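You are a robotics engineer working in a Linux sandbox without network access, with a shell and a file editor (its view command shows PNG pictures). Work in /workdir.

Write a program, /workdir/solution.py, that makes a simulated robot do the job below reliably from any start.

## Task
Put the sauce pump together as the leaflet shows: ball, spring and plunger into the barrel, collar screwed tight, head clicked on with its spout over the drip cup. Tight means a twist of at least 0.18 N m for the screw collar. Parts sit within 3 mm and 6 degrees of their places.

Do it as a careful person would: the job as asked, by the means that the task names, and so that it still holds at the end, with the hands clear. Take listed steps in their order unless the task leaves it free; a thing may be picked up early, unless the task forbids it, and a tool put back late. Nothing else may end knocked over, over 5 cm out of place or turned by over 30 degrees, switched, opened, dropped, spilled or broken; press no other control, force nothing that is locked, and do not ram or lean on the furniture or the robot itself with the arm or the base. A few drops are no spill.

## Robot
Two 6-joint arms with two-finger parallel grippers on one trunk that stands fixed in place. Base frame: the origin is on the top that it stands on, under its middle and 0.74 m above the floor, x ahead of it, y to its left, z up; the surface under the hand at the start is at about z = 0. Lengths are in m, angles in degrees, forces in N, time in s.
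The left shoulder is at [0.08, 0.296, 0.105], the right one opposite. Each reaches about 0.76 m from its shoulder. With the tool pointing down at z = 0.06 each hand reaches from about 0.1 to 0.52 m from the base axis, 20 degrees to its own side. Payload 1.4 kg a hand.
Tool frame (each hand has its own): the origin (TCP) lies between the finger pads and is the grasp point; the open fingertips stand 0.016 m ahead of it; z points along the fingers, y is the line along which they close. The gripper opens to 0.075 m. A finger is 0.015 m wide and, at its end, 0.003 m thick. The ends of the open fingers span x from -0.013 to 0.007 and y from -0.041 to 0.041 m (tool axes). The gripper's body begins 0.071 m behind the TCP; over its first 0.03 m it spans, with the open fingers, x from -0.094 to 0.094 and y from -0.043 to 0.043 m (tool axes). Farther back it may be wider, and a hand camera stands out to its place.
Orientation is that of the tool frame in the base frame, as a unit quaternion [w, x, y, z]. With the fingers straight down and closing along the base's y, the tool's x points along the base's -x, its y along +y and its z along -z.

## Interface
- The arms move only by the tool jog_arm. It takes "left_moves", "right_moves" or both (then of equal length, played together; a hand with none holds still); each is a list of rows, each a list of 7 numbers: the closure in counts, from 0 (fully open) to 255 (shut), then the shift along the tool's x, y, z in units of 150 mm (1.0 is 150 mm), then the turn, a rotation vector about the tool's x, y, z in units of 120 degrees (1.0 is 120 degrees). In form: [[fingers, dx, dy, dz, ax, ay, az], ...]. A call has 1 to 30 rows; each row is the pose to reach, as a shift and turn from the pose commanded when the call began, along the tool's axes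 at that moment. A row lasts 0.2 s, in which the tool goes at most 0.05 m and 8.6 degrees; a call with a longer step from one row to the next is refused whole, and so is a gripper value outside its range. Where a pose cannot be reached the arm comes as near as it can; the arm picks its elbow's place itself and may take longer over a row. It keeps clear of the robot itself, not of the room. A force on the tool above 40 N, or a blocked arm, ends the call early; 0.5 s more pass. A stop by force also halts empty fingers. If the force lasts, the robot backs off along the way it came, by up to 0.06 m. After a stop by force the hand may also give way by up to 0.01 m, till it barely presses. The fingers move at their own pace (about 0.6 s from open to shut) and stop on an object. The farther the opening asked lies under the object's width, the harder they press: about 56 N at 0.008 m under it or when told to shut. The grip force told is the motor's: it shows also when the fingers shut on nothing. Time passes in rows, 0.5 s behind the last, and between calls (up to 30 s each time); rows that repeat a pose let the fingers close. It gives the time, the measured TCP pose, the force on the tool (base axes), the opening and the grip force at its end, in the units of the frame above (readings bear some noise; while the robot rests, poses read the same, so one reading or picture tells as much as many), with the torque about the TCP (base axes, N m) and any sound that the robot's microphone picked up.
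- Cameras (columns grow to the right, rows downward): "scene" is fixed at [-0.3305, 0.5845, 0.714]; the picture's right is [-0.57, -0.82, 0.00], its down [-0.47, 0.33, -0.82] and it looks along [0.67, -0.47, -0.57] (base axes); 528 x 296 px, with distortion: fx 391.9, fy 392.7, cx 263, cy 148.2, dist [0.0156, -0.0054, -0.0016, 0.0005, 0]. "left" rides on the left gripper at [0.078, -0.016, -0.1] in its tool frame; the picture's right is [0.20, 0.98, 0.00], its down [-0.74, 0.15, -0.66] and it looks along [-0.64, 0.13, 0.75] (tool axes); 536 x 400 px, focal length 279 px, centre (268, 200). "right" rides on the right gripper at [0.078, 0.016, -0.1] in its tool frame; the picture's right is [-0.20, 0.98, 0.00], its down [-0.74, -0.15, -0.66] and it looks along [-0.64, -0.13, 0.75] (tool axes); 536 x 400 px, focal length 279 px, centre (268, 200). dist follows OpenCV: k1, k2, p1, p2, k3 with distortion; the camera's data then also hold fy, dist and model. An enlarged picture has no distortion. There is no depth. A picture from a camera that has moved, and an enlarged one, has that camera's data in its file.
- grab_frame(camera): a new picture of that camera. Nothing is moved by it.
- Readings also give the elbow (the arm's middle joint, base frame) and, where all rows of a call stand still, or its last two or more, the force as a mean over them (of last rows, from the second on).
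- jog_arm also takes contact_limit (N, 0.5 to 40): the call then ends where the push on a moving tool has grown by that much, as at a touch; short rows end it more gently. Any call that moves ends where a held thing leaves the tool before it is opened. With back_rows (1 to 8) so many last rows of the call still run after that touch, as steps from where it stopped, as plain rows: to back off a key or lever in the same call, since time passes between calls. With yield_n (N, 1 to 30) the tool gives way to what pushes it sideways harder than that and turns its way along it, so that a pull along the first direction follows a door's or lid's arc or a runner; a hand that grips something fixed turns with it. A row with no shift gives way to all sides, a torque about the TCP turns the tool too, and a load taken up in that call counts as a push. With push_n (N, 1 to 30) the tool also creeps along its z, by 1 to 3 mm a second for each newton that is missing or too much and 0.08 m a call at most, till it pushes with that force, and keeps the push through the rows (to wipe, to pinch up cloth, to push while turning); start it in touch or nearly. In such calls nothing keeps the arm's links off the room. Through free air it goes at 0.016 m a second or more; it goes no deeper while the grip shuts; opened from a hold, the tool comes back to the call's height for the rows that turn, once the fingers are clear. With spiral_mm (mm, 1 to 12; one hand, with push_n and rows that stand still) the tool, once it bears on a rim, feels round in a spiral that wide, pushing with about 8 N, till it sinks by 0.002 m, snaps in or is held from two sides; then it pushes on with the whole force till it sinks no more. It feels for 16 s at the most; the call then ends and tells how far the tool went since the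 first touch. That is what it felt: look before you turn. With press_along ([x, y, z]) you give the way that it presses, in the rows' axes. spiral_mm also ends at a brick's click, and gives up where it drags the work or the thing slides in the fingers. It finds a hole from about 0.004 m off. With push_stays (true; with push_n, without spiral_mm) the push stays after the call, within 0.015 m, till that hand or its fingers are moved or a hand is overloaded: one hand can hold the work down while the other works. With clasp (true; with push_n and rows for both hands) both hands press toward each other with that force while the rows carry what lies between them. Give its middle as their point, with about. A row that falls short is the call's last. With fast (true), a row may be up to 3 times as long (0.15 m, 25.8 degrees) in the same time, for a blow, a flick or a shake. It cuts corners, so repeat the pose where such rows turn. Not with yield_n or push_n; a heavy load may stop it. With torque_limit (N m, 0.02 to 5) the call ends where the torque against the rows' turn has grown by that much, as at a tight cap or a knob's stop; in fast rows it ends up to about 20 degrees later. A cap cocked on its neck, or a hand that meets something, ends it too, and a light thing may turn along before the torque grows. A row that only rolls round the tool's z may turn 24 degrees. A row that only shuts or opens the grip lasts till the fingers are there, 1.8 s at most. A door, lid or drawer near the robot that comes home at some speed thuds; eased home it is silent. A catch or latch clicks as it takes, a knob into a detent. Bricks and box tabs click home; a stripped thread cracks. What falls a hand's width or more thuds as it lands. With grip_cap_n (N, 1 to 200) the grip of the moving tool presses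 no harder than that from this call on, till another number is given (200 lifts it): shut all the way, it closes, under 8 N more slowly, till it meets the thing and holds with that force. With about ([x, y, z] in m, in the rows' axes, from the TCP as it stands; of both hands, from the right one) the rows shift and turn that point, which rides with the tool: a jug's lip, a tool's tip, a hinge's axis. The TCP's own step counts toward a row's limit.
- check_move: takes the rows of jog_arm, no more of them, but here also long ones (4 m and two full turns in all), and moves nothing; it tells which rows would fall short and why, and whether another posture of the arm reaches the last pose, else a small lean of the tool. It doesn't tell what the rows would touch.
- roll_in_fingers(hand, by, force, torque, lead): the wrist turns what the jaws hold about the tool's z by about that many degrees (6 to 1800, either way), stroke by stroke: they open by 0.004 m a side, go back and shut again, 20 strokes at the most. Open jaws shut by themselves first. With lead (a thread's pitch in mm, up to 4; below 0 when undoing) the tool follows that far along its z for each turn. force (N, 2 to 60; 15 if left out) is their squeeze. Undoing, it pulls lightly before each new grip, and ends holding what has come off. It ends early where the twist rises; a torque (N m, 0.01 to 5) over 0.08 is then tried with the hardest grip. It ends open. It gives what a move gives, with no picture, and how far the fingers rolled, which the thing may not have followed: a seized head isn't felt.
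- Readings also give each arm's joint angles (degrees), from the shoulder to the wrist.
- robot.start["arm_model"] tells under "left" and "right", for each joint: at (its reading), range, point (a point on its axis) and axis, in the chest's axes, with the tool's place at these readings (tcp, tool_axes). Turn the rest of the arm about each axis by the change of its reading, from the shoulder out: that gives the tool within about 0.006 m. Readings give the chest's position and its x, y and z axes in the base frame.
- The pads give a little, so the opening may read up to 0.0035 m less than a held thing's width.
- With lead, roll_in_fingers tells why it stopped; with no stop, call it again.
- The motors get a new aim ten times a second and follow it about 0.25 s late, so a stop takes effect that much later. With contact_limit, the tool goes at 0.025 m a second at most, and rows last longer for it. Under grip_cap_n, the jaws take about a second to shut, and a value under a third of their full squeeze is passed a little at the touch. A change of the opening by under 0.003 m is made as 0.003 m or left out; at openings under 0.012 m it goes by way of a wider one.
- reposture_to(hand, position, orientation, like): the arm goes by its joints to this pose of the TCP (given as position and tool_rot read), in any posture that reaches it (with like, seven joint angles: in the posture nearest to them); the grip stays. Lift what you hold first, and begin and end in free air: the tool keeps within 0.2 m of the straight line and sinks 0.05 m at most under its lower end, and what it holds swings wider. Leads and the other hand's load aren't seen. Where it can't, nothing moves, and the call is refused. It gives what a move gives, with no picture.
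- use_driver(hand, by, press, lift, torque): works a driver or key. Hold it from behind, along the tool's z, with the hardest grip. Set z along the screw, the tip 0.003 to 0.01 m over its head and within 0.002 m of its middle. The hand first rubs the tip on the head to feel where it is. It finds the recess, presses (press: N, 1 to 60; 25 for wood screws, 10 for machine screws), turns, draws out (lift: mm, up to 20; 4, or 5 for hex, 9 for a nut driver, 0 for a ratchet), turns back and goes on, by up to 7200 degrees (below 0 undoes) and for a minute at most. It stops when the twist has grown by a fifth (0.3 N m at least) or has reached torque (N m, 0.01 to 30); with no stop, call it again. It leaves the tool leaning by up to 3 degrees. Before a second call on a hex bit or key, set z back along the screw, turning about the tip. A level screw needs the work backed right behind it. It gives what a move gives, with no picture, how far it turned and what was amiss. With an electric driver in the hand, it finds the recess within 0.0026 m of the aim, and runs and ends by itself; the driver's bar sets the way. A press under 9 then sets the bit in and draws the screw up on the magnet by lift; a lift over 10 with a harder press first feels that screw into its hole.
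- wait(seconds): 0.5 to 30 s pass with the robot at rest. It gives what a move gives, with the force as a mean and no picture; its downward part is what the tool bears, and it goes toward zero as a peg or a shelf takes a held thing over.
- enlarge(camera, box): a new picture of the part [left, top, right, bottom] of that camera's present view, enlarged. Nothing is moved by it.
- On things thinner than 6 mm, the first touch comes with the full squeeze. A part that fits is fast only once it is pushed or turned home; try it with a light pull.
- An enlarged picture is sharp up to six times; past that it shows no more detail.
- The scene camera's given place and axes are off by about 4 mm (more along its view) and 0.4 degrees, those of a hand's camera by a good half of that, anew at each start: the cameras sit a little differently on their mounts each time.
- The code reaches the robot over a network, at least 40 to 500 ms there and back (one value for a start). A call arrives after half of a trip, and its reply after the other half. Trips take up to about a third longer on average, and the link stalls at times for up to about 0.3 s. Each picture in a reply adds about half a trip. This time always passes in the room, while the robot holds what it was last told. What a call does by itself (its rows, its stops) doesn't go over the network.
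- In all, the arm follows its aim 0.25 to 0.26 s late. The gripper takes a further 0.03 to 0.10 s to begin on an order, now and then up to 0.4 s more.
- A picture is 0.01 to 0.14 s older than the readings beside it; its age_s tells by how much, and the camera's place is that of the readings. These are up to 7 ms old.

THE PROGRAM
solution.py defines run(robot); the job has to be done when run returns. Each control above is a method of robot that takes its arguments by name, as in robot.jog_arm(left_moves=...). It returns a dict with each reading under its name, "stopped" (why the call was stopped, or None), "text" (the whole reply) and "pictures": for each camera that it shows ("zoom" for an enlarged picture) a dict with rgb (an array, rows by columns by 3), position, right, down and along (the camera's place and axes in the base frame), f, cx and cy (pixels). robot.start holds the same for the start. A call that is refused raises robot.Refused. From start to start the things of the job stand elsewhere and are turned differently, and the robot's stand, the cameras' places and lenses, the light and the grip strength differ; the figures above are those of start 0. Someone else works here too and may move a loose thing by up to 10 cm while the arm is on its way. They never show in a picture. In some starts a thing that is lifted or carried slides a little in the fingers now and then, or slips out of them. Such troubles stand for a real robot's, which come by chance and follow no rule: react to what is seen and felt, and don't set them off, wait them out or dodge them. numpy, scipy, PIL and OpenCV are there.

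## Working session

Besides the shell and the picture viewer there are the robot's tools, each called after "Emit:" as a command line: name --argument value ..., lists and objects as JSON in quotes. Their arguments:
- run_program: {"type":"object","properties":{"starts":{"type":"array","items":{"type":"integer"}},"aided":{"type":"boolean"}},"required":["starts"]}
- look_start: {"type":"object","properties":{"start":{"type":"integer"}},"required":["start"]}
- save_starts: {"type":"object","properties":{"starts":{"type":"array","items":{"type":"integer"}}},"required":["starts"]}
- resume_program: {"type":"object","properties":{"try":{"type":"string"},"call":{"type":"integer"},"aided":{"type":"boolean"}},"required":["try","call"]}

Start 0 reads:
time: 0.0
left_position: [0.3832, 0.2222, 0.1394]
left_tool_rot: [-0.018, 0.002, 1.0, 0.001]
left_wrist_force: [-0.5, 0.5, 0.6]
left_torque: [0.0, 0.04, -0.02]
left_gripper_width: 0.0749
left_grip_force: 0.2
left_joint angles: [11.8, 25.6, 0.0, 70.2, 86.2, 89.7, 11.6]
left_elbow: [0.191, 0.273, 0.3429]
right_position: [0.3973, -0.2951, 0.119]
right_tool_rot: [-0.016, 0.002, 1.0, 0.004]
right_wrist_force: [0.3, 1.3, -0.3]
right_torque: [0.0, 0.02, -0.01]
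right_gripper_width: 0.0749
right_grip_force: 0.0
right_joint angles: [0.5, 26.4, 0.0, 73.7, 81.7, 89.5, 0.8]
right_elbow: [0.1972, -0.2991, 0.3421]
chest position: [-0.0003, 0.0002, 0.105]
chest axes: [[1.0, 0.0, 0.0], [0.0, 1.0, 0.0], [0.0, 0.0, 1.0]]
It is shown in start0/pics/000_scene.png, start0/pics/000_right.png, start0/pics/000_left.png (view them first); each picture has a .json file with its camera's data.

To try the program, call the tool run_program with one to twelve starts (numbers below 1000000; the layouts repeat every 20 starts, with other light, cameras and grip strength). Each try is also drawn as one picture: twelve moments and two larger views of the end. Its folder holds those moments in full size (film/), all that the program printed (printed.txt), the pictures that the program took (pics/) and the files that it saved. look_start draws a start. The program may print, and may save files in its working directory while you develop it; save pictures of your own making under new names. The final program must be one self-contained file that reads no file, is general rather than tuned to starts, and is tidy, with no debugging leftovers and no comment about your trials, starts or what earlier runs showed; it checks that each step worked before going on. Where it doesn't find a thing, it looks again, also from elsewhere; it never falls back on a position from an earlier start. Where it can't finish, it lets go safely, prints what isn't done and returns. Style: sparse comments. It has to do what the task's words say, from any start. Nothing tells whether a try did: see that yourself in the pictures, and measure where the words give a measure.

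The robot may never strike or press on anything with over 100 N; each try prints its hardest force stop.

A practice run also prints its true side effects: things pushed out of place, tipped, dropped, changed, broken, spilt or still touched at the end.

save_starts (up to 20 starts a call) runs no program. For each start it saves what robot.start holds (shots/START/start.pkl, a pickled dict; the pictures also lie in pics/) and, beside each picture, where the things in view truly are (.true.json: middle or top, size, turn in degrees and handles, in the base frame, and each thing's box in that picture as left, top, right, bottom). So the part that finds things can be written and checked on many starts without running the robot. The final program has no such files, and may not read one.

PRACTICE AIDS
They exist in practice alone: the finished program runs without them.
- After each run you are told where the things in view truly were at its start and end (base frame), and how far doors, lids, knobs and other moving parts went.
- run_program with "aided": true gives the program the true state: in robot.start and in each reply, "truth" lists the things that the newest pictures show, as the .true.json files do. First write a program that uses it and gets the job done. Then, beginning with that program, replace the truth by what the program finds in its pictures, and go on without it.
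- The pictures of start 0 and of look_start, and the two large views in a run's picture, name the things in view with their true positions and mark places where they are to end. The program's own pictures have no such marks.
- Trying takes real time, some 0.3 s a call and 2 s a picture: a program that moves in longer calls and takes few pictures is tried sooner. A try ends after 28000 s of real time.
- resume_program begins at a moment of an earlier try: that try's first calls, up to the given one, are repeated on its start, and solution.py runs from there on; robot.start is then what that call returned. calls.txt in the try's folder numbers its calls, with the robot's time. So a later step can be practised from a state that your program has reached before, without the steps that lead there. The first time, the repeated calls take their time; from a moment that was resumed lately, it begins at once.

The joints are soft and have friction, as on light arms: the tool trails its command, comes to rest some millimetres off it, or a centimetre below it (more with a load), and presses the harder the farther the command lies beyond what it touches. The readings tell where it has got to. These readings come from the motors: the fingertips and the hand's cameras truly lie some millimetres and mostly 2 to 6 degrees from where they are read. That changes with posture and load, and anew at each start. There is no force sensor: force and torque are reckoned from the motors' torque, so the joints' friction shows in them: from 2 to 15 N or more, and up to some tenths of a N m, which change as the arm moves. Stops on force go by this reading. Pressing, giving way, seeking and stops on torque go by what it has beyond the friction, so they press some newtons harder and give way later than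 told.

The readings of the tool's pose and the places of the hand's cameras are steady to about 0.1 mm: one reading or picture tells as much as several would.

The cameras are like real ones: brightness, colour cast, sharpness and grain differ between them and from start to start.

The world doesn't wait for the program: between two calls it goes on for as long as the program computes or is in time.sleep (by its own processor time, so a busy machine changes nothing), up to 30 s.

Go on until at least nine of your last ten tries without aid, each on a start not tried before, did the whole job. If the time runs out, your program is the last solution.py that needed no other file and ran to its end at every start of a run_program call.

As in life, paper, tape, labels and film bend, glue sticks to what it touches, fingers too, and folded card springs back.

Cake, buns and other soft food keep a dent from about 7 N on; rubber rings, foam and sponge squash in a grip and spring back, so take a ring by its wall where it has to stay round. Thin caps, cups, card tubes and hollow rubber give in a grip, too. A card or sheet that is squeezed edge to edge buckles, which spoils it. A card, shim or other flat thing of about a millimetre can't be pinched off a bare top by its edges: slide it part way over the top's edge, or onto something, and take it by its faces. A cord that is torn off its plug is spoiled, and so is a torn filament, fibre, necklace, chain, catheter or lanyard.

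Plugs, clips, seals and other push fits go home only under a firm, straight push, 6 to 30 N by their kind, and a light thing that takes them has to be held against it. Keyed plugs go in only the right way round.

```bash
cd /workdir; ls -laR . | head -50; cat start0/pics/*.json; nproc; free -g; python3 -c "import cv2, scipy, numpy; print(cv2.__version__, scipy.__version__, numpy.__version__)"; pip list 2>/dev/null
```

```text
.:
total 16
drwxr-xr-x  4 agent agent 4096 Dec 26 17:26 .
drwxr-xr-x 22 root  root  4096 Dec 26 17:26 ..
drwxr-xr-x  2 agent agent 4096 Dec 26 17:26 pics
drwxr-xr-x  3 agent agent 4096 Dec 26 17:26 start0

./pics:
total 8
drwxr-xr-x 2 agent agent 4096 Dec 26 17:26 .
drwxr-xr-x 4 agent agent 4096 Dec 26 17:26 ..

./start0:
total 12
drwxr-xr-x 3 agent agent 4096 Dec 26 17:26 .
drwxr-xr-x 4 agent agent 4096 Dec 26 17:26 ..
drwxr-xr-x 2 agent agent 4096 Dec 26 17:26 pics

./start0/pics:
total 820
drwxr-xr-x 2 agent agent   4096 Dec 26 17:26 .
drwxr-xr-x 3 agent agent   4096 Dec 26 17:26 ..
-rw-r--r-- 1 agent agent    197 Jan  1  1970 000_left.json
-rw-r--r-- 1 agent agent 256393 Jan  1  1970 000_left.png
-rw-r--r-- 1 agent agent    197 Jan  1  1970 000_right.json
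-rw-r--r-- 1 agent agent 277064 Jan  1  1970 000_right.png
-rw-r--r-- 1 agent agent    277 Jan  1  1970 000_scene.json
-rw-r--r-- 1 agent agent 281789 Jan  1  1970 000_scene.png
{"position": [0.3082, 0.2064, 0.2427], "right": [-0.1998, 0.9798, 0.009], "down": [0.7627, 0.1496, 0.6292], "along": [0.6151, 0.1325, -0.7771], "f": 279.4, "cx": 268.0, "cy": 200.0, "age_s": 0.029}{"position": [0.3221, -0.2793, 0.2217], "right": [0.2084, 0.978, 0.0007], "down": [0.7588, -0.1621, 0.6308], "along": [0.617, -0.1309, -0.776], "f": 279.4, "cx": 268.0, "cy": 200.0, "age_s": 0.044}{"position": [-0.3305, 0.5845, 0.714], "right": [-0.5709, -0.821, 0.0], "down": [-0.4691, 0.3262, -0.8207], "along": [0.6738, -0.4685, -0.5714], "f": 391.9, "cx": 263.0, "cy": 148.2, "fy": 392.7, "dist": [0.0156, -0.0054, -0.0016, 0.0005, 0], "model": "radial", "age_s": 0.128}2
               total        used        free      shared  buff/cache   available
Mem:               3           0           3           0           0           3
Swap:              0           0           0
4.12.0 1.16.1 2.3.5
```

View /workdir/start0/pics/000_scene.png

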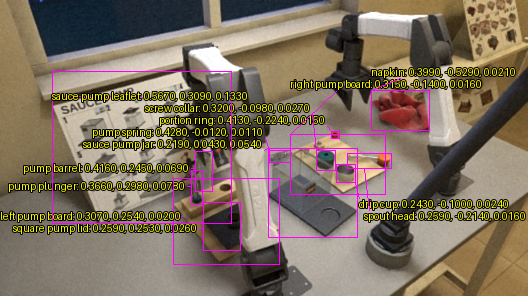

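View /workdir/start0/pics/000_right.png

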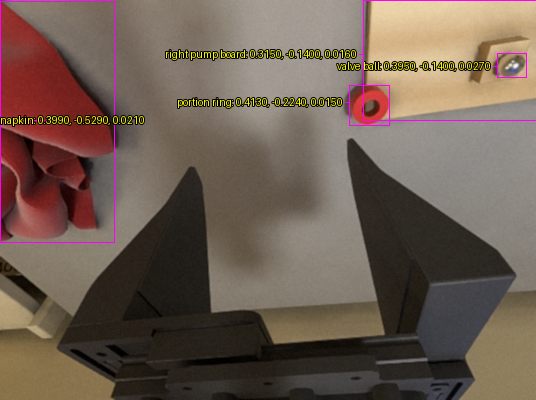

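View /workdir/start0/pics/000_left.png

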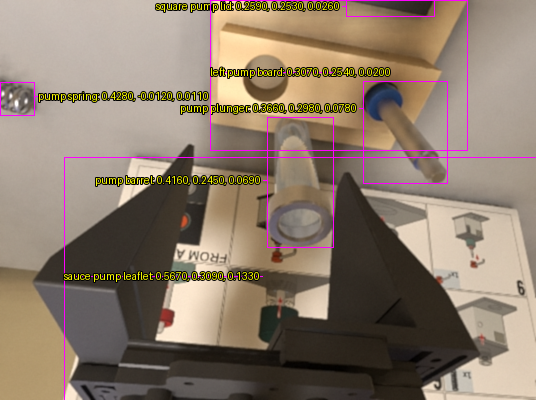

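Emit:
save_starts --starts '[0,1,2,3,4,5,6,7,8,9,10,11,12,13,14,15,16,17,18,19]'

```text
shots/0: start.pkl, pics/000_scene.true.json, pics/000_right.true.json, pics/000_left.true.json
shots/1: start.pkl, pics/000_scene.true.json, pics/000_right.true.json, pics/000_left.true.json
shots/2: start.pkl, pics/000_scene.true.json, pics/000_right.true.json, pics/000_left.true.json
shots/3: start.pkl, pics/000_scene.true.json, pics/000_right.true.json, pics/000_left.true.json
shots/4: start.pkl, pics/000_scene.true.json, pics/000_right.true.json, pics/000_left.true.json
shots/5: start.pkl, pics/000_scene.true.json, pics/000_right.true.json, pics/000_left.true.json
shots/6: start.pkl, pics/000_scene.true.json, pics/000_right.true.json, pics/000_left.true.json
shots/7: start.pkl, pics/000_scene.true.json, pics/000_right.true.json, pics/000_left.true.json
shots/8: start.pkl, pics/000_scene.true.json, pics/000_right.true.json, pics/000_left.true.json
shots/9: start.pkl, pics/000_scene.true.json, pics/000_right.true.json, pics/000_left.true.json
shots/10: start.pkl, pics/000_scene.true.json, pics/000_right.true.json, pics/000_left.true.json
shots/11: start.pkl, pics/000_scene.true.json, pics/000_right.true.json, pics/000_left.true.json
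shots/12: start.pkl, pics/000_scene.true.json, pics/000_right.true.json, pics/000_left.true.json
shots/13: start.pkl, pics/000_scene.true.json, pics/000_right.true.json, pics/000_left.true.json
shots/14: start.pkl, pics/000_scene.true.json, pics/000_right.true.json, pics/000_left.true.json
shots/15: start.pkl, pics/000_scene.true.json, pics/000_right.true.json, pics/000_left.true.json
shots/16: start.pkl, pics/000_scene.true.json, pics/000_right.true.json, pics/000_left.true.json
shots/17: start.pkl, pics/000_scene.true.json, pics/000_right.true.json, pics/000_left.true.json
shots/18: start.pkl, pics/000_scene.true.json, pics/000_right.true.json, pics/000_left.true.json
shots/19: start.pkl, pics/000_scene.true.json, pics/000_right.true.json, pics/000_left.true.json
```

Emit:
look_start --start 1

```text
time: 0.0
left_position: [0.3955, 0.2955, 0.113]
left_tool_rot: [-0.011, -0.002, 1.0, -0.004]
left_wrist_force: [1.1, -0.1, -1.2]
left_torque: [0.0, -0.02, 0.0]
left_gripper_width: 0.0749
left_grip_force: 0.1
left_joint angles: [0.5, 25.2, 0.0, 76.6, 79.4, 89.5, 0.6]
left_elbow: [0.193, 0.2988, 0.3438]
right_position: [0.3977, -0.295, 0.1191]
right_tool_rot: [-0.015, 0.0, 1.0, 0.004]
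right_wrist_force: [-0.8, -1.1, -0.1]
right_torque: [0.03, -0.03, -0.01]
right_gripper_width: 0.0749
right_grip_force: 0.0
right_joint angles: [0.6, 26.3, 0.0, 73.7, 81.7, 89.6, 0.5]
right_elbow: [0.1971, -0.299, 0.3419]
chest position: [-0.0001, -0.0001, 0.1049]
chest axes: [[1.0, 0.0, 0.0], [0.0, 1.0, 0.0], [0.0, 0.0, 1.0]]
pictures: runs/002_start1/pics/000_scene.png, runs/002_start1/pics/000_right.png, runs/002_start1/pics/000_left.png
```

```bash
cd /workdir; ls shots/0 shots/0/pics; cat shots/0/pics/000_scene.true.json; echo; cat shots/0/pics/000_left.true.json; echo; cat shots/0/pics/000_right.true.json; python3 -c "
import pickle
d=pickle.load(open('shots/0/start.pkl','rb'))
for k,v in d.items():
    if k=='pictures':
        for c,p in v.items(): print(c,{a:(b if a!='rgb' else b.shape) for a,b in p.items()})
    else: print(k,repr(v))
"
```

```text
shots/0:
pics
start.pkl

shots/0/pics:
000_left.json
000_left.png
000_left.true.json
000_right.json
000_right.png
000_right.true.json
000_scene.json
000_scene.png
000_scene.true.json
{"time_s": 0.0, "things": [{"name": "sauce pump jar", "centre": [0.219, 0.043, 0.054], "size": [0.125, 0.2, 0.108], "yaw": -82.0, "tilt": 0, "foot_top_z": [0.0, 0.108], "box": [268, 148, 357, 237]}, {"name": "square pump lid", "centre": [0.259, 0.253, 0.026], "size": [0.114, 0.114, 0.034], "yaw": -89.0, "tilt": 0, "foot_top_z": [0.009, 0.043], "box": [203, 202, 240, 250]}, {"name": "pump barrel", "centre": [0.416, 0.245, 0.069], "size": [0.039, 0.037, 0.119], "yaw": -85.0, "tilt": 0, "foot_top_z": [0.009, 0.128], "box": [195, 151, 212, 191]}, {"name": "valve ball", "centre": [0.395, -0.14, 0.027], "size": [0.014, 0.014, 0.014], "yaw": -90.0, "tilt": 0, "foot_top_z": [0.02, 0.034]}, {"name": "pump spring", "centre": [0.428, -0.012, 0.011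], "size": [0.023, 0.022, 0.06], "yaw": -10.0, "tilt": 90, "foot_top_z": [-0.003, 0.025], "box": [269, 150, 290, 162]}, {"name": "pump plunger", "centre": [0.366, 0.298, 0.078], "size": [0.023, 0.023, 0.113], "yaw": -89.0, "tilt": 0, "foot_top_z": [0.021, 0.134], "box": [191, 170, 202, 204]}, {"name": "portion ring", "centre": [0.413, -0.224, 0.015], "size": [0.026, 0.025, 0.012], "yaw": -140.0, "tilt": 0, "foot_top_z": [0.009, 0.021], "box": [331, 131, 339, 138]}, {"name": "drip cup", "centre": [0.243, -0.1, 0.024], "size": [0.052, 0.049, 0.03], "yaw": -90.0, "tilt": 0, "foot_top_z": [0.009, 0.039], "box": [336, 164, 355, 182]}, {"name": "screw collar", "centre": [0.32, -0.098, 0.027], "size": [0.053, 0.05, 0.036], "yaw": -90.0, "tilt": 0, "foot_top_z": [0.009, 0.045], "box": [316, 150, 335, 170]}, {"name": "spout head", "centre": [0.259, -0.214, 0.016], "size": [0.038, 0.127, 0.028], "yaw": 140.0, "tilt": 2, "foot_top_z": [0.0, 0.033], "box": [347, 153, 391, 168]}, {"name": "left pump board", "centre": [0.307, 0.254, 0.02], "size": [0.17, 0.23, 0.039], "yaw": -89.0, "tilt": 0, "foot_top_z": [0.0, 0.039], "box": [173, 178, 279, 264]}, {"name": "sauce pump leaflet", "centre": [0.567, 0.309, 0.133], "size": [0.42, 0.193, 0.265], "yaw": -88.0, "tilt": 0, "foot_top_z": [0.0, 0.265], "box": [52, 71, 231, 223]}, {"name": "right pump board", "centre": [0.315, -0.14, 0.016], "size": [0.17, 0.23, 0.031], "yaw": -90.0, "tilt": 0, "foot_top_z": [0.0, 0.031], "box": [290, 134, 385, 194]}, {"name": "napkin", "centre": [0.399, -0.529, 0.021], "corners": [[0.255, -0.554, 0.014], [0.465, -0.612, 0.001], [0.52, -0.515, 0.001], [0.344, -0.44, 0.006]], "top_z": 0.067, "own_corners": [[0.52, -0.515, 0.001], [0.462, -0.596, 0.001], [0.266, -0.547, 0.001], [0.421, -0.435, 0.015]], "lies_open":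 0.26, "box": [371, 90, 429, 130]}]}
{"time_s": 0.0, "things": [{"name": "sauce pump jar", "centre": [0.219, 0.043, 0.054], "size": [0.125, 0.2, 0.108], "yaw": -82.0, "tilt": 0, "foot_top_z": [0.0, 0.108]}, {"name": "square pump lid", "centre": [0.259, 0.253, 0.026], "size": [0.114, 0.114, 0.034], "yaw": -89.0, "tilt": 0, "foot_top_z": [0.009, 0.043], "box": [346, 0, 434, 16]}, {"name": "pump barrel", "centre": [0.416, 0.245, 0.069], "size": [0.039, 0.037, 0.119], "yaw": -85.0, "tilt": 0, "foot_top_z": [0.009, 0.128], "box": [267, 117, 333, 247]}, {"name": "valve ball", "centre": [0.395, -0.14, 0.027], "size": [0.014, 0.014, 0.014], "yaw": -90.0, "tilt": 0, "foot_top_z": [0.02, 0.034]}, {"name": "pump spring", "centre": [0.428, -0.012, 0.011], "size": [0.023, 0.022, 0.06], "yaw": -10.0, "tilt": 90, "foot_top_z": [-0.003, 0.025], "box": [0, 82, 34, 115]}, {"name": "pump plunger", "centre": [0.366, 0.298, 0.078], "size": [0.023, 0.023, 0.113], "yaw": -89.0, "tilt": 0, "foot_top_z": [0.021, 0.134], "box": [363, 81, 447, 183]}, {"name": "portion ring", "centre": [0.413, -0.224, 0.015], "size": [0.026, 0.025, 0.012], "yaw": -140.0, "tilt": 0, "foot_top_z": [0.009, 0.021]}, {"name": "drip cup", "centre": [0.243, -0.1, 0.024], "size": [0.052, 0.049, 0.03], "yaw": -90.0, "tilt": 0, "foot_top_z": [0.009, 0.039]}, {"name": "screw collar", "centre": [0.32, -0.098, 0.027], "size": [0.053, 0.05, 0.036], "yaw": -90.0, "tilt": 0, "foot_top_z": [0.009, 0.045]}, {"name": "spout head", "centre": [0.259, -0.214, 0.016], "size": [0.038, 0.127, 0.028], "yaw": 140.0, "tilt": 2, "foot_top_z": [0.0, 0.033]}, {"name": "left pump board", "centre": [0.307, 0.254, 0.02], "size": [0.17, 0.23, 0.039], "yaw": -89.0, "tilt": 0, "foot_top_z": [0.0, 0.039], "box": [210, 0, 467, 150]}, {"name": "sauce pump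 leaflet", "centre": [0.567, 0.309, 0.133], "size": [0.42, 0.193, 0.265], "yaw": -88.0, "tilt": 0, "foot_top_z": [0.0, 0.265], "box": [64, 157, 536, 400]}, {"name": "right pump board", "centre": [0.315, -0.14, 0.016], "size": [0.17, 0.23, 0.031], "yaw": -90.0, "tilt": 0, "foot_top_z": [0.0, 0.031]}, {"name": "napkin", "centre": [0.399, -0.529, 0.021], "corners": [[0.255, -0.554, 0.014], [0.465, -0.612, 0.001], [0.52, -0.515, 0.001], [0.344, -0.44, 0.006]], "top_z": 0.067, "own_corners": [[0.52, -0.515, 0.001], [0.462, -0.596, 0.001], [0.266, -0.547, 0.001], [0.421, -0.435, 0.015]], "lies_open": 0.26}]}
{"time_s": 0.0, "things": [{"name": "sauce pump jar", "centre": [0.219, 0.043, 0.054], "size": [0.125, 0.2, 0.108], "yaw": -82.0, "tilt": 0, "foot_top_z": [0.0, 0.108]}, {"name": "square pump lid", "centre": [0.259, 0.253, 0.026], "size": [0.114, 0.114, 0.034], "yaw": -89.0, "tilt": 0, "foot_top_z": [0.009, 0.043]}, {"name": "pump barrel", "centre": [0.416, 0.245, 0.069], "size": [0.039, 0.037, 0.119], "yaw": -85.0, "tilt": 0, "foot_top_z": [0.009, 0.128]}, {"name": "valve ball", "centre": [0.395, -0.14, 0.027], "size": [0.014, 0.014, 0.014], "yaw": -90.0, "tilt": 0, "foot_top_z": [0.02, 0.034], "box": [497, 53, 526, 77]}, {"name": "pump spring", "centre": [0.428, -0.012, 0.011], "size": [0.023, 0.022, 0.06], "yaw": -10.0, "tilt": 90, "foot_top_z": [-0.003, 0.025]}, {"name": "pump plunger", "centre": [0.366, 0.298, 0.078], "size": [0.023, 0.023, 0.113], "yaw": -89.0, "tilt": 0, "foot_top_z": [0.021, 0.134]}, {"name": "portion ring", "centre": [0.413, -0.224, 0.015], "size": [0.026, 0.025, 0.012], "yaw": -140.0, "tilt": 0, "foot_top_z": [0.009, 0.021], "box": [349, 85, 389, 125]}, {"name": "drip cup", "centre": [0.243, -0.1, 0.024], "size": [0.052, 0.049, 0.03], "yaw": -90.0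, "tilt": 0, "foot_top_z": [0.009, 0.039]}, {"name": "screw collar", "centre": [0.32, -0.098, 0.027], "size": [0.053, 0.05, 0.036], "yaw": -90.0, "tilt": 0, "foot_top_z": [0.009, 0.045]}, {"name": "spout head", "centre": [0.259, -0.214, 0.016], "size": [0.038, 0.127, 0.028], "yaw": 140.0, "tilt": 2, "foot_top_z": [0.0, 0.033]}, {"name": "left pump board", "centre": [0.307, 0.254, 0.02], "size": [0.17, 0.23, 0.039], "yaw": -89.0, "tilt": 0, "foot_top_z": [0.0, 0.039]}, {"name": "sauce pump leaflet", "centre": [0.567, 0.309, 0.133], "size": [0.42, 0.193, 0.265], "yaw": -88.0, "tilt": 0, "foot_top_z": [0.0, 0.265]}, {"name": "right pump board", "centre": [0.315, -0.14, 0.016], "size": [0.17, 0.23, 0.031], "yaw": -90.0, "tilt": 0, "foot_top_z": [0.0, 0.031], "box": [363, 0, 536, 120]}, {"name": "napkin", "centre": [0.399, -0.529, 0.021], "corners": [[0.255, -0.554, 0.014], [0.465, -0.612, 0.001], [0.52, -0.515, 0.001], [0.344, -0.44, 0.006]], "top_z": 0.067, "own_corners": [[0.52, -0.515, 0.001], [0.462, -0.596, 0.001], [0.266, -0.547, 0.001], [0.421, -0.435, 0.015]], "lies_open": 0.26, "box": [0, 1, 114, 242]}]}stopped None
text 'time: 0.0\nleft_position: [0.3832, 0.2222, 0.1394]\nleft_tool_rot: [-0.018, 0.002, 1.0, 0.001]\nleft_wrist_force: [-0.5, 0.5, 0.6]\nleft_torque: [0.0, 0.04, -0.02]\nleft_gripper_width: 0.0749\nleft_grip_force: 0.2\nleft_joint angles: [11.8, 25.6, 0.0, 70.2, 86.2, 89.7, 11.6]\nleft_elbow: [0.191, 0.273, 0.3429]\nright_position: [0.3973, -0.2951, 0.119]\nright_tool_rot: [-0.016, 0.002, 1.0, 0.004]\nright_wrist_force: [0.3, 1.3, -0.3]\nright_torque: [0.0, 0.02, -0.01]\nright_gripper_width: 0.0749\nright_grip_force: 0.0\nright_joint angles: [0.5, 26.4, 0.0, 73.7, 81.7, 89.5, 0.8]\nright_elbow: [0.1972, -0.2991, 0.3421]\nchest position: [-0.0003, 0.0002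, 0.105]\nchest axes: [[1.0, 0.0, 0.0], [0.0, 1.0, 0.0], [0.0, 0.0, 1.0]]'
time 0.0
left_position [0.3832, 0.2222, 0.1394]
left_tool_rot [-0.018, 0.002, 1.0, 0.001]
left_wrist_force [-0.5, 0.5, 0.6]
left_torque [0.0, 0.04, -0.02]
left_gripper_width 0.0749
left_grip_force 0.2
left_joint angles [11.8, 25.6, 0.0, 70.2, 86.2, 89.7, 11.6]
left_elbow [0.191, 0.273, 0.3429]
right_position [0.3973, -0.2951, 0.119]
right_tool_rot [-0.016, 0.002, 1.0, 0.004]
right_wrist_force [0.3, 1.3, -0.3]
right_torque [0.0, 0.02, -0.01]
right_gripper_width 0.0749
right_grip_force 0.0
right_joint angles [0.5, 26.4, 0.0, 73.7, 81.7, 89.5, 0.8]
right_elbow [0.1972, -0.2991, 0.3421]
chest position [-0.0003, 0.0002, 0.105]
chest axes [[1.0, 0.0, 0.0], [0.0, 1.0, 0.0], [0.0, 0.0, 1.0]]
scene {'position': array([-0.3305,  0.5845,  0.714 ]), 'right': array([-0.5709, -0.821 ,  0.    ]), 'down': array([-0.4691,  0.3262, -0.8207]), 'along': array([ 0.6738, -0.4685, -0.5714]), 'f': 391.9, 'cx': 263.0, 'cy': 148.2, 'fy': 392.7, 'dist': array([ 0.0156, -0.0054, -0.0016,  0.0005,  0.    ]), 'model': 'radial', 'age_s': 0.128, 'rgb': (296, 528, 3)}
right {'position': array([ 0.3221, -0.2793,  0.2217]), 'right': array([2.084e-01, 9.780e-01, 7.000e-04]), 'down': array([ 0.7588, -0.1621,  0.6308]), 'along': array([ 0.617 , -0.1309, -0.776 ]), 'f': 279.4, 'cx': 268.0, 'cy': 200.0, 'age_s': 0.044, 'rgb': (400, 536, 3)}
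left {'position': array([0.3082, 0.2064, 0.2427]), 'right': array([-0.1998,  0.9798,  0.009 ]), 'down': array([0.7627, 0.1496, 0.6292]), 'along': array([ 0.6151,  0.1325, -0.7771]), 'f': 279.4, 'cx': 268.0, 'cy': 200.0, 'age_s': 0.029, 'rgb': (400, 536, 3)}
arm_model {'left': {'at': [11.81, 25.59, 0.0, 70.25, 86.19, 89.68, 11.64], 'range': [[-148.0, 173.0], [-88.0, 118.0], [0.0, 0.0], [2.0, 175.0], [-88.0, 88.0], [2.0, 178.0], [-118.0, 118.0]], 'point': [[0.06, 0.3, -0.0409], [0.0796, 0.2959, 0.0], [0.0796, 0.2959, 0.0], [0.1912, 0.2725, 0.2381], [0.4357, 0.2214, 0.2729], [0.4718, 0.2139, 0.1976], [0.4319, 0.222, 0.1637]], 'axis': [[0.0, 0.0, -1.0], [0.2047, 0.9788, 0.0], [0.0, 0.0, 0.0], [0.2047, 0.9788, 0.0], [0.2047, 0.9788, 0.0], [0.9782, -0.2045, -0.0354], [0.0358, -0.0017, 0.9994]], 'slides': [False, False, False, False, False, False, False], 'tcp': [0.3832, 0.2224, 0.0344], 'tool_axes': [[-0.9994, 0.0028, 0.0358], [0.0029, 1.0, 0.0016], [-0.0358, 0.0017, -0.9994]]}, 'right': {'at': [0.48, 26.38, 0.0, 73.71, 81.73, 89.52, 0.78], 'range': [[-148.0, 173.0], [-88.0, 118.0], [0.0, 0.0], [2.0, 175.0], [-88.0, 88.0], [2.0, 178.0], [-118.0, 118.0]], 'point': [[0.06, -0.3, -0.0409], [0.08, -0.2998, 0.0], [0.08, -0.2998, 0.0], [0.1973, -0.2988, 0.2365], [0.449, -0.2967, 0.2527], [0.4861, -0.2964, 0.1775], [0.4455, -0.2965, 0.1435]], 'axis': [[0.0, 0.0, 1.0], [-0.0083, 1.0, 0.0], [0.0, 0.0, 0.0], [-0.0083, 1.0, 0.0], [-0.0083, 1.0, 0.0], [-0.9995, -0.0083, 0.0317], [-0.0318, 0.0081, -0.9995]], 'slides': [False, False, False, False, False, False, False], 'tcp': [0.3974, -0.2952, 0.0139], 'tool_axes': [[-0.9995, 0.0052, 0.0319], [0.0055, 1.0, 0.008], [-0.0318, 0.0081, -0.9995]]}}
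```

View /workdir/runs/002_start1/pics/000_scene.png

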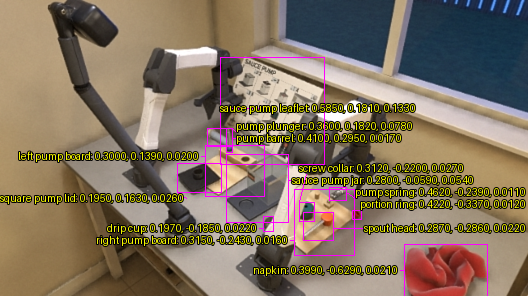

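```bash
cd /workdir; mkdir -p v; cat > sheet.py <<'E'
import pickle, numpy as np, cv2, json
for k in range(0,20,4):
    ims=[]
    for s in range(k,k+4):
        d=pickle.load(open(f'shots/{s}/start.pkl','rb'))
        im=cv2.resize(d['pictures']['scene']['rgb'][...,::-1],None,fx=1.8,fy=1.8,interpolation=cv2.INTER_CUBIC)
        cv2.putText(im,str(s),(10,30),0,1,(0,255,255),2)
        ims.append(im)
    cv2.imwrite(f'v/scene_{k}.png',np.vstack([np.hstack(ims[:2]),np.hstack(ims[2:])]))
for s in range(20):
    d=pickle.load(open(f'shots/{s}/start.pkl','rb'))
    print('==',s,d['pictures']['scene']['position'],d['pictures']['scene']['f'],d['pictures']['scene']['rgb'].shape,d['left_position'],d['right_position'], d['pictures']['left']['f'], d['chest position'])
    T={}
    for c in ['scene','left','right']:
        for t in json.load(open(f'shots/{s}/pics/000_{c}.true.json'))['things']: T[t['name']]=t
    for n,t in T.items(): print('   ',n.ljust(20),t['centre'],t.get('size'),t.get('yaw'),t.get('tilt'),t.get('foot_top_z'))
E
python3 sheet.py > v/truth.txt; head -120 v/truth.txt
```

```text
== 0 [-0.3305  0.5845  0.714 ] 391.9 (296, 528, 3) [0.3832, 0.2222, 0.1394] [0.3973, -0.2951, 0.119] 279.4 [-0.0003, 0.0002, 0.105]
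    sauce pump jar       [0.219, 0.043, 0.054] [0.125, 0.2, 0.108] -82.0 0 [0.0, 0.108]
    square pump lid      [0.259, 0.253, 0.026] [0.114, 0.114, 0.034] -89.0 0 [0.009, 0.043]
    pump barrel          [0.416, 0.245, 0.069] [0.039, 0.037, 0.119] -85.0 0 [0.009, 0.128]
    valve ball           [0.395, -0.14, 0.027] [0.014, 0.014, 0.014] -90.0 0 [0.02, 0.034]
    pump spring          [0.428, -0.012, 0.011] [0.023, 0.022, 0.06] -10.0 90 [-0.003, 0.025]
    pump plunger         [0.366, 0.298, 0.078] [0.023, 0.023, 0.113] -89.0 0 [0.021, 0.134]
    portion ring         [0.413, -0.224, 0.015] [0.026, 0.025, 0.012] -140.0 0 [0.009, 0.021]
    drip cup             [0.243, -0.1, 0.024] [0.052, 0.049, 0.03] -90.0 0 [0.009, 0.039]
    screw collar         [0.32, -0.098, 0.027] [0.053, 0.05, 0.036] -90.0 0 [0.009, 0.045]
    spout head           [0.259, -0.214, 0.016] [0.038, 0.127, 0.028] 140.0 2 [0.0, 0.033]
    left pump board      [0.307, 0.254, 0.02] [0.17, 0.23, 0.039] -89.0 0 [0.0, 0.039]
    sauce pump leaflet   [0.567, 0.309, 0.133] [0.42, 0.193, 0.265] -88.0 0 [0.0, 0.265]
    right pump board     [0.315, -0.14, 0.016] [0.17, 0.23, 0.031] -90.0 0 [0.0, 0.031]
    napkin               [0.399, -0.529, 0.021] None None None None
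== 1 [-0.4168 -0.7395  0.8852] 391.9 (296, 528, 3) [0.3955, 0.2955, 0.113] [0.3977, -0.295, 0.1191] 279.4 [-0.0001, -0.0001, 0.1049]
    sauce pump jar       [0.28, -0.059, 0.054] [0.125, 0.2, 0.108] -97.0 0 [0.0, 0.108]
    square pump lid      [0.195, 0.163, 0.026] [0.114, 0.114, 0.034] -9.0 0 [0.009, 0.043]
    pump barrel          [0.41, 0.295, 0.017] [0.039, 0.037, 0.119] -171.0 88 [-0.01, 0.043]
    valve ball           [0.395, -0.25, 0.027] [0.014, 0.014, 0.014] -95.0 0 [0.02, 0.034]
    pump spring          [0.462, -0.239, 0.011] [0.023, 0.022, 0.06] 80.0 90 [-0.003, 0.025]
    pump plunger         [0.36, 0.182, 0.078] [0.023, 0.023, 0.113] -89.0 0 [0.021, 0.134]
    portion ring         [0.422, -0.337, 0.012] [0.026, 0.025, 0.012] 6.0 35 [-0.003, 0.027]
    drip cup             [0.197, -0.185, 0.022] [0.052, 0.049, 0.03] -175.0 24 [-0.004, 0.048]
    screw collar         [0.312, -0.22, 0.027] [0.053, 0.05, 0.036] 90.0 0 [0.009, 0.045]
    spout head           [0.287, -0.286, 0.022] [0.038, 0.127, 0.028] -95.0 3 [0.004, 0.039]
    right pump board     [0.315, -0.243, 0.016] [0.17, 0.23, 0.031] -95.0 0 [0.0, 0.031]
    left pump board      [0.3, 0.139, 0.02] [0.17, 0.23, 0.039] -89.0 0 [0.0, 0.039]
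    sauce pump leaflet   [0.585, 0.181, 0.133] [0.42, 0.193, 0.265] -93.0 0 [0.0, 0.265]
    napkin               [0.399, -0.629, 0.021] None None None None
== 2 [-0.0869  0.0079  0.6344] 189.5 (296, 528, 3) [0.3868, 0.2211, 0.1307] [0.3983, -0.295, 0.119] 279.4 [-0.0002, -0.0001, 0.105]
    sauce pump jar       [0.285, 0.071, 0.054] [0.125, 0.2, 0.108] -90.0 0 [0.0, 0.108]
    square pump lid      [0.222, 0.23, 0.026] [0.114, 0.114, 0.034] -40.0 0 [0.009, 0.043]
    pump barrel          [0.423, 0.273, 0.069] [0.039, 0.037, 0.119] -81.0 0 [0.009, 0.128]
    valve ball           [0.395, -0.14, 0.027] [0.014, 0.014, 0.014] -90.0 0 [0.02, 0.034]
    pump spring          [0.399, -0.177, 0.039] [0.023, 0.022, 0.06] 73.0 0 [0.009, 0.069]
    pump plunger         [0.375, 0.282, 0.078] [0.023, 0.023, 0.113] -90.0 0 [0.021, 0.134]
    portion ring         [0.217, -0.154, 0.015] [0.026, 0.025, 0.012] -81.0 0 [0.009, 0.021]
    drip cup             [0.392, -0.048, 0.022] [0.052, 0.049, 0.03] 179.0 25 [-0.002, 0.047]
    screw collar         [0.32, -0.098, 0.027] [0.053, 0.05, 0.036] -90.0 0 [0.009, 0.045]
    spout head           [0.293, -0.212, 0.016] [0.038, 0.127, 0.028] -150.0 2 [0.0, 0.033]
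    left pump board      [0.315, 0.24, 0.02] [0.17, 0.23, 0.039] -90.0 0 [0.0, 0.039]
    right pump board     [0.315, -0.14, 0.016] [0.17, 0.23, 0.031] -90.0 0 [0.0, 0.031]
    sauce pump leaflet   [0.583, 0.328, 0.133] [0.42, 0.193, 0.265] -91.0 0 [0.0, 0.265]
    napkin               [0.399, -0.529, 0.021] None None None None
== 3 [-0.1843 -0.5451  0.7252] 391.9 (296, 528, 3) [0.3971, 0.2952, 0.1138] [0.3953, -0.2952, 0.1206] 279.4 [0.0, -0.0, 0.105]
    sauce pump jar       [0.28, -0.057, 0.054] [0.125, 0.2, 0.108] -97.0 0 [0.0, 0.108]
    square pump lid      [0.221, 0.124, 0.026] [0.114, 0.114, 0.034] 150.0 0 [0.009, 0.043]
    pump barrel          [0.375, 0.098, 0.071] [0.039, 0.037, 0.119] -90.0 0 [0.011, 0.13]
    valve ball           [0.395, -0.24, 0.027] [0.014, 0.014, 0.014] -90.0 0 [0.02, 0.034]
    pump spring          [0.413, -0.107, 0.011] [0.023, 0.022, 0.06] 1.0 90 [0.0, 0.022]
    pump plunger         [0.375, 0.182, 0.078] [0.023, 0.023, 0.113] -90.0 0 [0.021, 0.134]
    portion ring         [0.433, -0.326, 0.011] [0.026, 0.025, 0.012] 116.0 29 [-0.002, 0.025]
    screw collar         [0.32, -0.198, 0.027] [0.053, 0.05, 0.036] -90.0 0 [0.009, 0.045]
    spout head           [0.29, -0.285, 0.022] [0.038, 0.127, 0.028] -90.0 3 [0.004, 0.039]
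    right pump board     [0.315, -0.24, 0.016] [0.17, 0.23, 0.031] -90.0 0 [0.0, 0.031]
    left pump board      [0.315, 0.14, 0.02] [0.17, 0.23, 0.039] -90.0 0 [0.0, 0.039]
    sauce pump leaflet   [0.596, 0.196, 0.133] [0.42, 0.193, 0.265] -91.0 0 [0.0, 0.265]
    napkin               [0.399, -0.629, 0.021] None None None None
== 4 [-0.0072  0.4712  0.9606] 391.9 (296, 528, 3) [0.3986, 0.2949, 0.1146] [0.3967, -0.295, 0.1194] 279.4 [0.0001, 0.0001, 0.105]
    sauce pump jar       [0.242, -0.048, 0.054] [0.125, 0.2, 0.108] -89.0 0 [0.0, 0.108]
    square pump lid      [0.189, 0.174, 0.025] [0.114, 0.114, 0.034] 82.0 8 [-0.001, 0.051]
    pump barrel          [0.319, 0.113, 0.069] [0.039, 0.037, 0.119] -157.0 0 [0.009, 0.128]
    valve ball           [0.397, -0.245, 0.027] [0.014, 0.014, 0.014] -96.0 0 [0.02, 0.034]
    pump spring          [0.464, -0.399, 0.011] [0.023, 0.022, 0.06] -93.0 90 [-0.005, 0.026]
    pump plunger         [0.375, 0.182, 0.078] [0.023, 0.023, 0.113] -90.0 0 [0.021, 0.134]
    portion ring         [0.437, -0.181, 0.015] [0.026, 0.025, 0.012] -27.0 0 [0.009, 0.021]
    drip cup             [0.25, -0.19, 0.024] [0.052, 0.049, 0.03] -96.0 0 [0.009, 0.039]
    screw collar         [0.37, -0.182, 0.027] [0.053, 0.05, 0.036] -40.0 0 [0.009, 0.045]
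    spout head           [0.288, -0.279, 0.022] [0.038, 0.127, 0.028] -96.0 3 [0.004, 0.039]
    right pump board     [0.318, -0.237, 0.016] [0.17, 0.23, 0.031] -96.0 0 [0.0, 0.031]
    sauce pump leaflet   [0.563, 0.241, 0.133] [0.42, 0.193, 0.265] -87.0 0 [0.0, 0.265]
    left pump board      [0.315, 0.14, 0.02] [0.17, 0.23, 0.039] -90.0 0 [0.0, 0.039]
    napkin               [0.399, -0.629, 0.021] None None None None
== 5 [-1.3657 -1.7515  1.5058] 391.9 (296, 528, 3) [0.3916, 0.2957, 0.1139] [0.3967, -0.2962, 0.1195] 279.4 [0.0001, 0.0, 0.105]
    sauce pump jar       [0.207, 0.05, 0.054] [0.125, 0.2, 0.108] -95.0 0 [0.0, 0.108]
    square pump lid      [0.197, 0.212, 0.026] [0.114, 0.114, 0.034] -110.0 8 [-0.001, 0.053]
    pump barrel          [0.355, 0.387, 0.017] [0.039, 0.037, 0.119] 173.0 88 [-0.01, 0.043]
    valve ball           [0.395, -0.14, 0.027] [0.014, 0.014, 0.014] -90.0 0 [0.02, 0.034]
    pump plunger         [0.378, 0.278, 0.078] [0.023, 0.023, 0.113] -93.0 0 [0.021, 0.134]
    portion ring         [0.408, -0.233, 0.012] [0.026, 0.025, 0.012] 75.0 30 [-0.001, 0.024]
    drip cup             [0.191, -0.086, 0.022] [0.052, 0.049, 0.03] -19.0 23 [-0.005, 0.048]
    screw collar         [0.331, -0.165, 0.027] [0.053, 0.05, 0.036] -8.0 0 [0.009, 0.045]
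    left pump board      [0.316, 0.239, 0.02] [0.17, 0.23, 0.039] -93.0 0 [0.0, 0.039]
    sauce pump leaflet   [0.586, 0.308, 0.133] [0.42, 0.193, 0.265] -85.0 0 [0.0, 0.265]
    right pump board     [0.315, -0.14, 0.016] [0.17, 0.23, 0.031] -90.0 0 [0.0, 0.031]
    napkin               [0.399, -0.529, 0.021] None None None None
== 6 [-0.0995  0.3152  1.3463] 391.9 (296, 528, 3) [0.3968, 0.2949, 0.116] [0.3941, -0.2951, 0.1229] 279.4 [-0.0001, -0.0, 0.105]
    sauce pump jar       [0.304, 0.016, 0.054] [0.125, 0.2, 0.108] -91.0 0 [0.0, 0.108]
    square pump lid      [0.252, 0.227, 0.026] [0.114, 0.114, 0.034] -98.0 0 [0.009, 0.043]
    pump barrel          [0.392, 0.337, 0.017] [0.039, 0.037, 0.119] -4.0 88 [-0.004, 0.038]
    valve ball           [0.399, -0.207, 0.027] [0.014, 0.014, 0.014] -90.0 0 [0.02, 0.034]
    pump spring          [0.44, -0.091, 0.03] [0.023, 0.022, 0.06] 168.0 0 [0.0, 0.06]
    pump plunger         [0.355, 0.229, 0.078] [0.023, 0.023, 0.113] -92.0 0 [0.021, 0.134]
    portion ring         [0.388, -0.267, 0.015] [0.026, 0.025, 0.012] -166.0 0 [0.009, 0.021]
    drip cup             [0.247, -0.167, 0.024] [0.052, 0.049, 0.03] -90.0 0 [0.009, 0.039]
    screw collar         [0.324, -0.165, 0.027] [0.053, 0.05, 0.036] -90.0 0 [0.009, 0.045]
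    spout head           [0.294, -0.252, 0.022] [0.038, 0.127, 0.028] -90.0 3 [0.004, 0.039]
    sauce pump leaflet   [0.546, 0.295, 0.133] [0.42, 0.193, 0.265] -87.0 0 [0.0, 0.265]
    right pump board     [0.319, -0.207, 0.016] [0.17, 0.23, 0.031] -90.0 0 [0.0, 0.031]
    left pump board      [0.293, 0.189, 0.02] [0.17, 0.23, 0.039] -92.0 0 [0.0, 0.039]
    napkin               [0.399, -0.579, 0.021] None None None None
== 7 [-0.4543 -0.7335  0.9302] 391.9 (296, 528, 3) [0.3969, 0.2944, 0.1172] [0.3943, -0.2949, 0.1232] 279.4 [-0.0, 0.0002, 0.105]
    sauce pump jar       [0.214, -0.012, 0.054] [0.125, 0.2, 0.108] 87.0 0 [0.0, 0.108]
    square pump lid      [0.188, 0.138, 0.025] [0.114, 0.114, 0.034] -12.0 6 [-0.001, 0.05]
    pump barrel          [0.331, 0.145, 0.071] [0.039, 0.037, 0.119] -92.0 0 [0.011, 0.13]
    pump spring          [0.391, -0.287, 0.03] [0.023, 0.022, 0.06] 175.0 0 [0.0, 0.06]
    pump plunger         [0.335, 0.229, 0.078] [0.023, 0.023, 0.113] -92.0 0 [0.021, 0.134]
    portion ring         [0.319, -0.285, 0.011] [0.026, 0.025, 0.012] 126.0 25 [-0.002, 0.024]
    drip cup             [0.177, -0.154, 0.024] [0.052, 0.049, 0.03] 116.0 0 [0.009, 0.039]
    screw collar         [0.27, -0.148, 0.027] [0.053, 0.05, 0.036] -90.0 0 [0.009, 0.045]
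    spout head           [0.24, -0.235, 0.022] [0.038, 0.127, 0.028] -90.0 3 [0.004, 0.039]
    sauce pump leaflet   [0.529, 0.255, 0.133] [0.42, 0.193, 0.265] -90.0 0 [0.0, 0.265]
    left pump board      [0.273, 0.19, 0.02] [0.17, 0.23, 0.039] -92.0 0 [0.0, 0.039]
    right pump board     [0.265, -0.19, 0.016] [0.17, 0.23, 0.031] -90.0 0 [0.0, 0.031]
    napkin               [0.349, -0.579, 0.021] None None None None
== 8 [-0.0186 -0.0144  0.9855] 391.9 (296, 528, 3) [0.3939, 0.2951, 0.1149] [0.3974, -0.2952, 0.1192] 279.4 [0.0001, -0.0001, 0.1051]
    sauce pump jar       [0.319, -0.059, 0.054] [0.125, 0.2, 0.108] -93.0 0 [0.0, 0.108]
    square pump lid      [0.196, 0.108, 0.025] [0.114, 0.114, 0.034] 146.0 6 [-0.001, 0.05]
    pump barrel          [0.401, 0.29, 0.017] [0.039, 0.037, 0.119] 10.0 88 [-0.01, 0.043]
```

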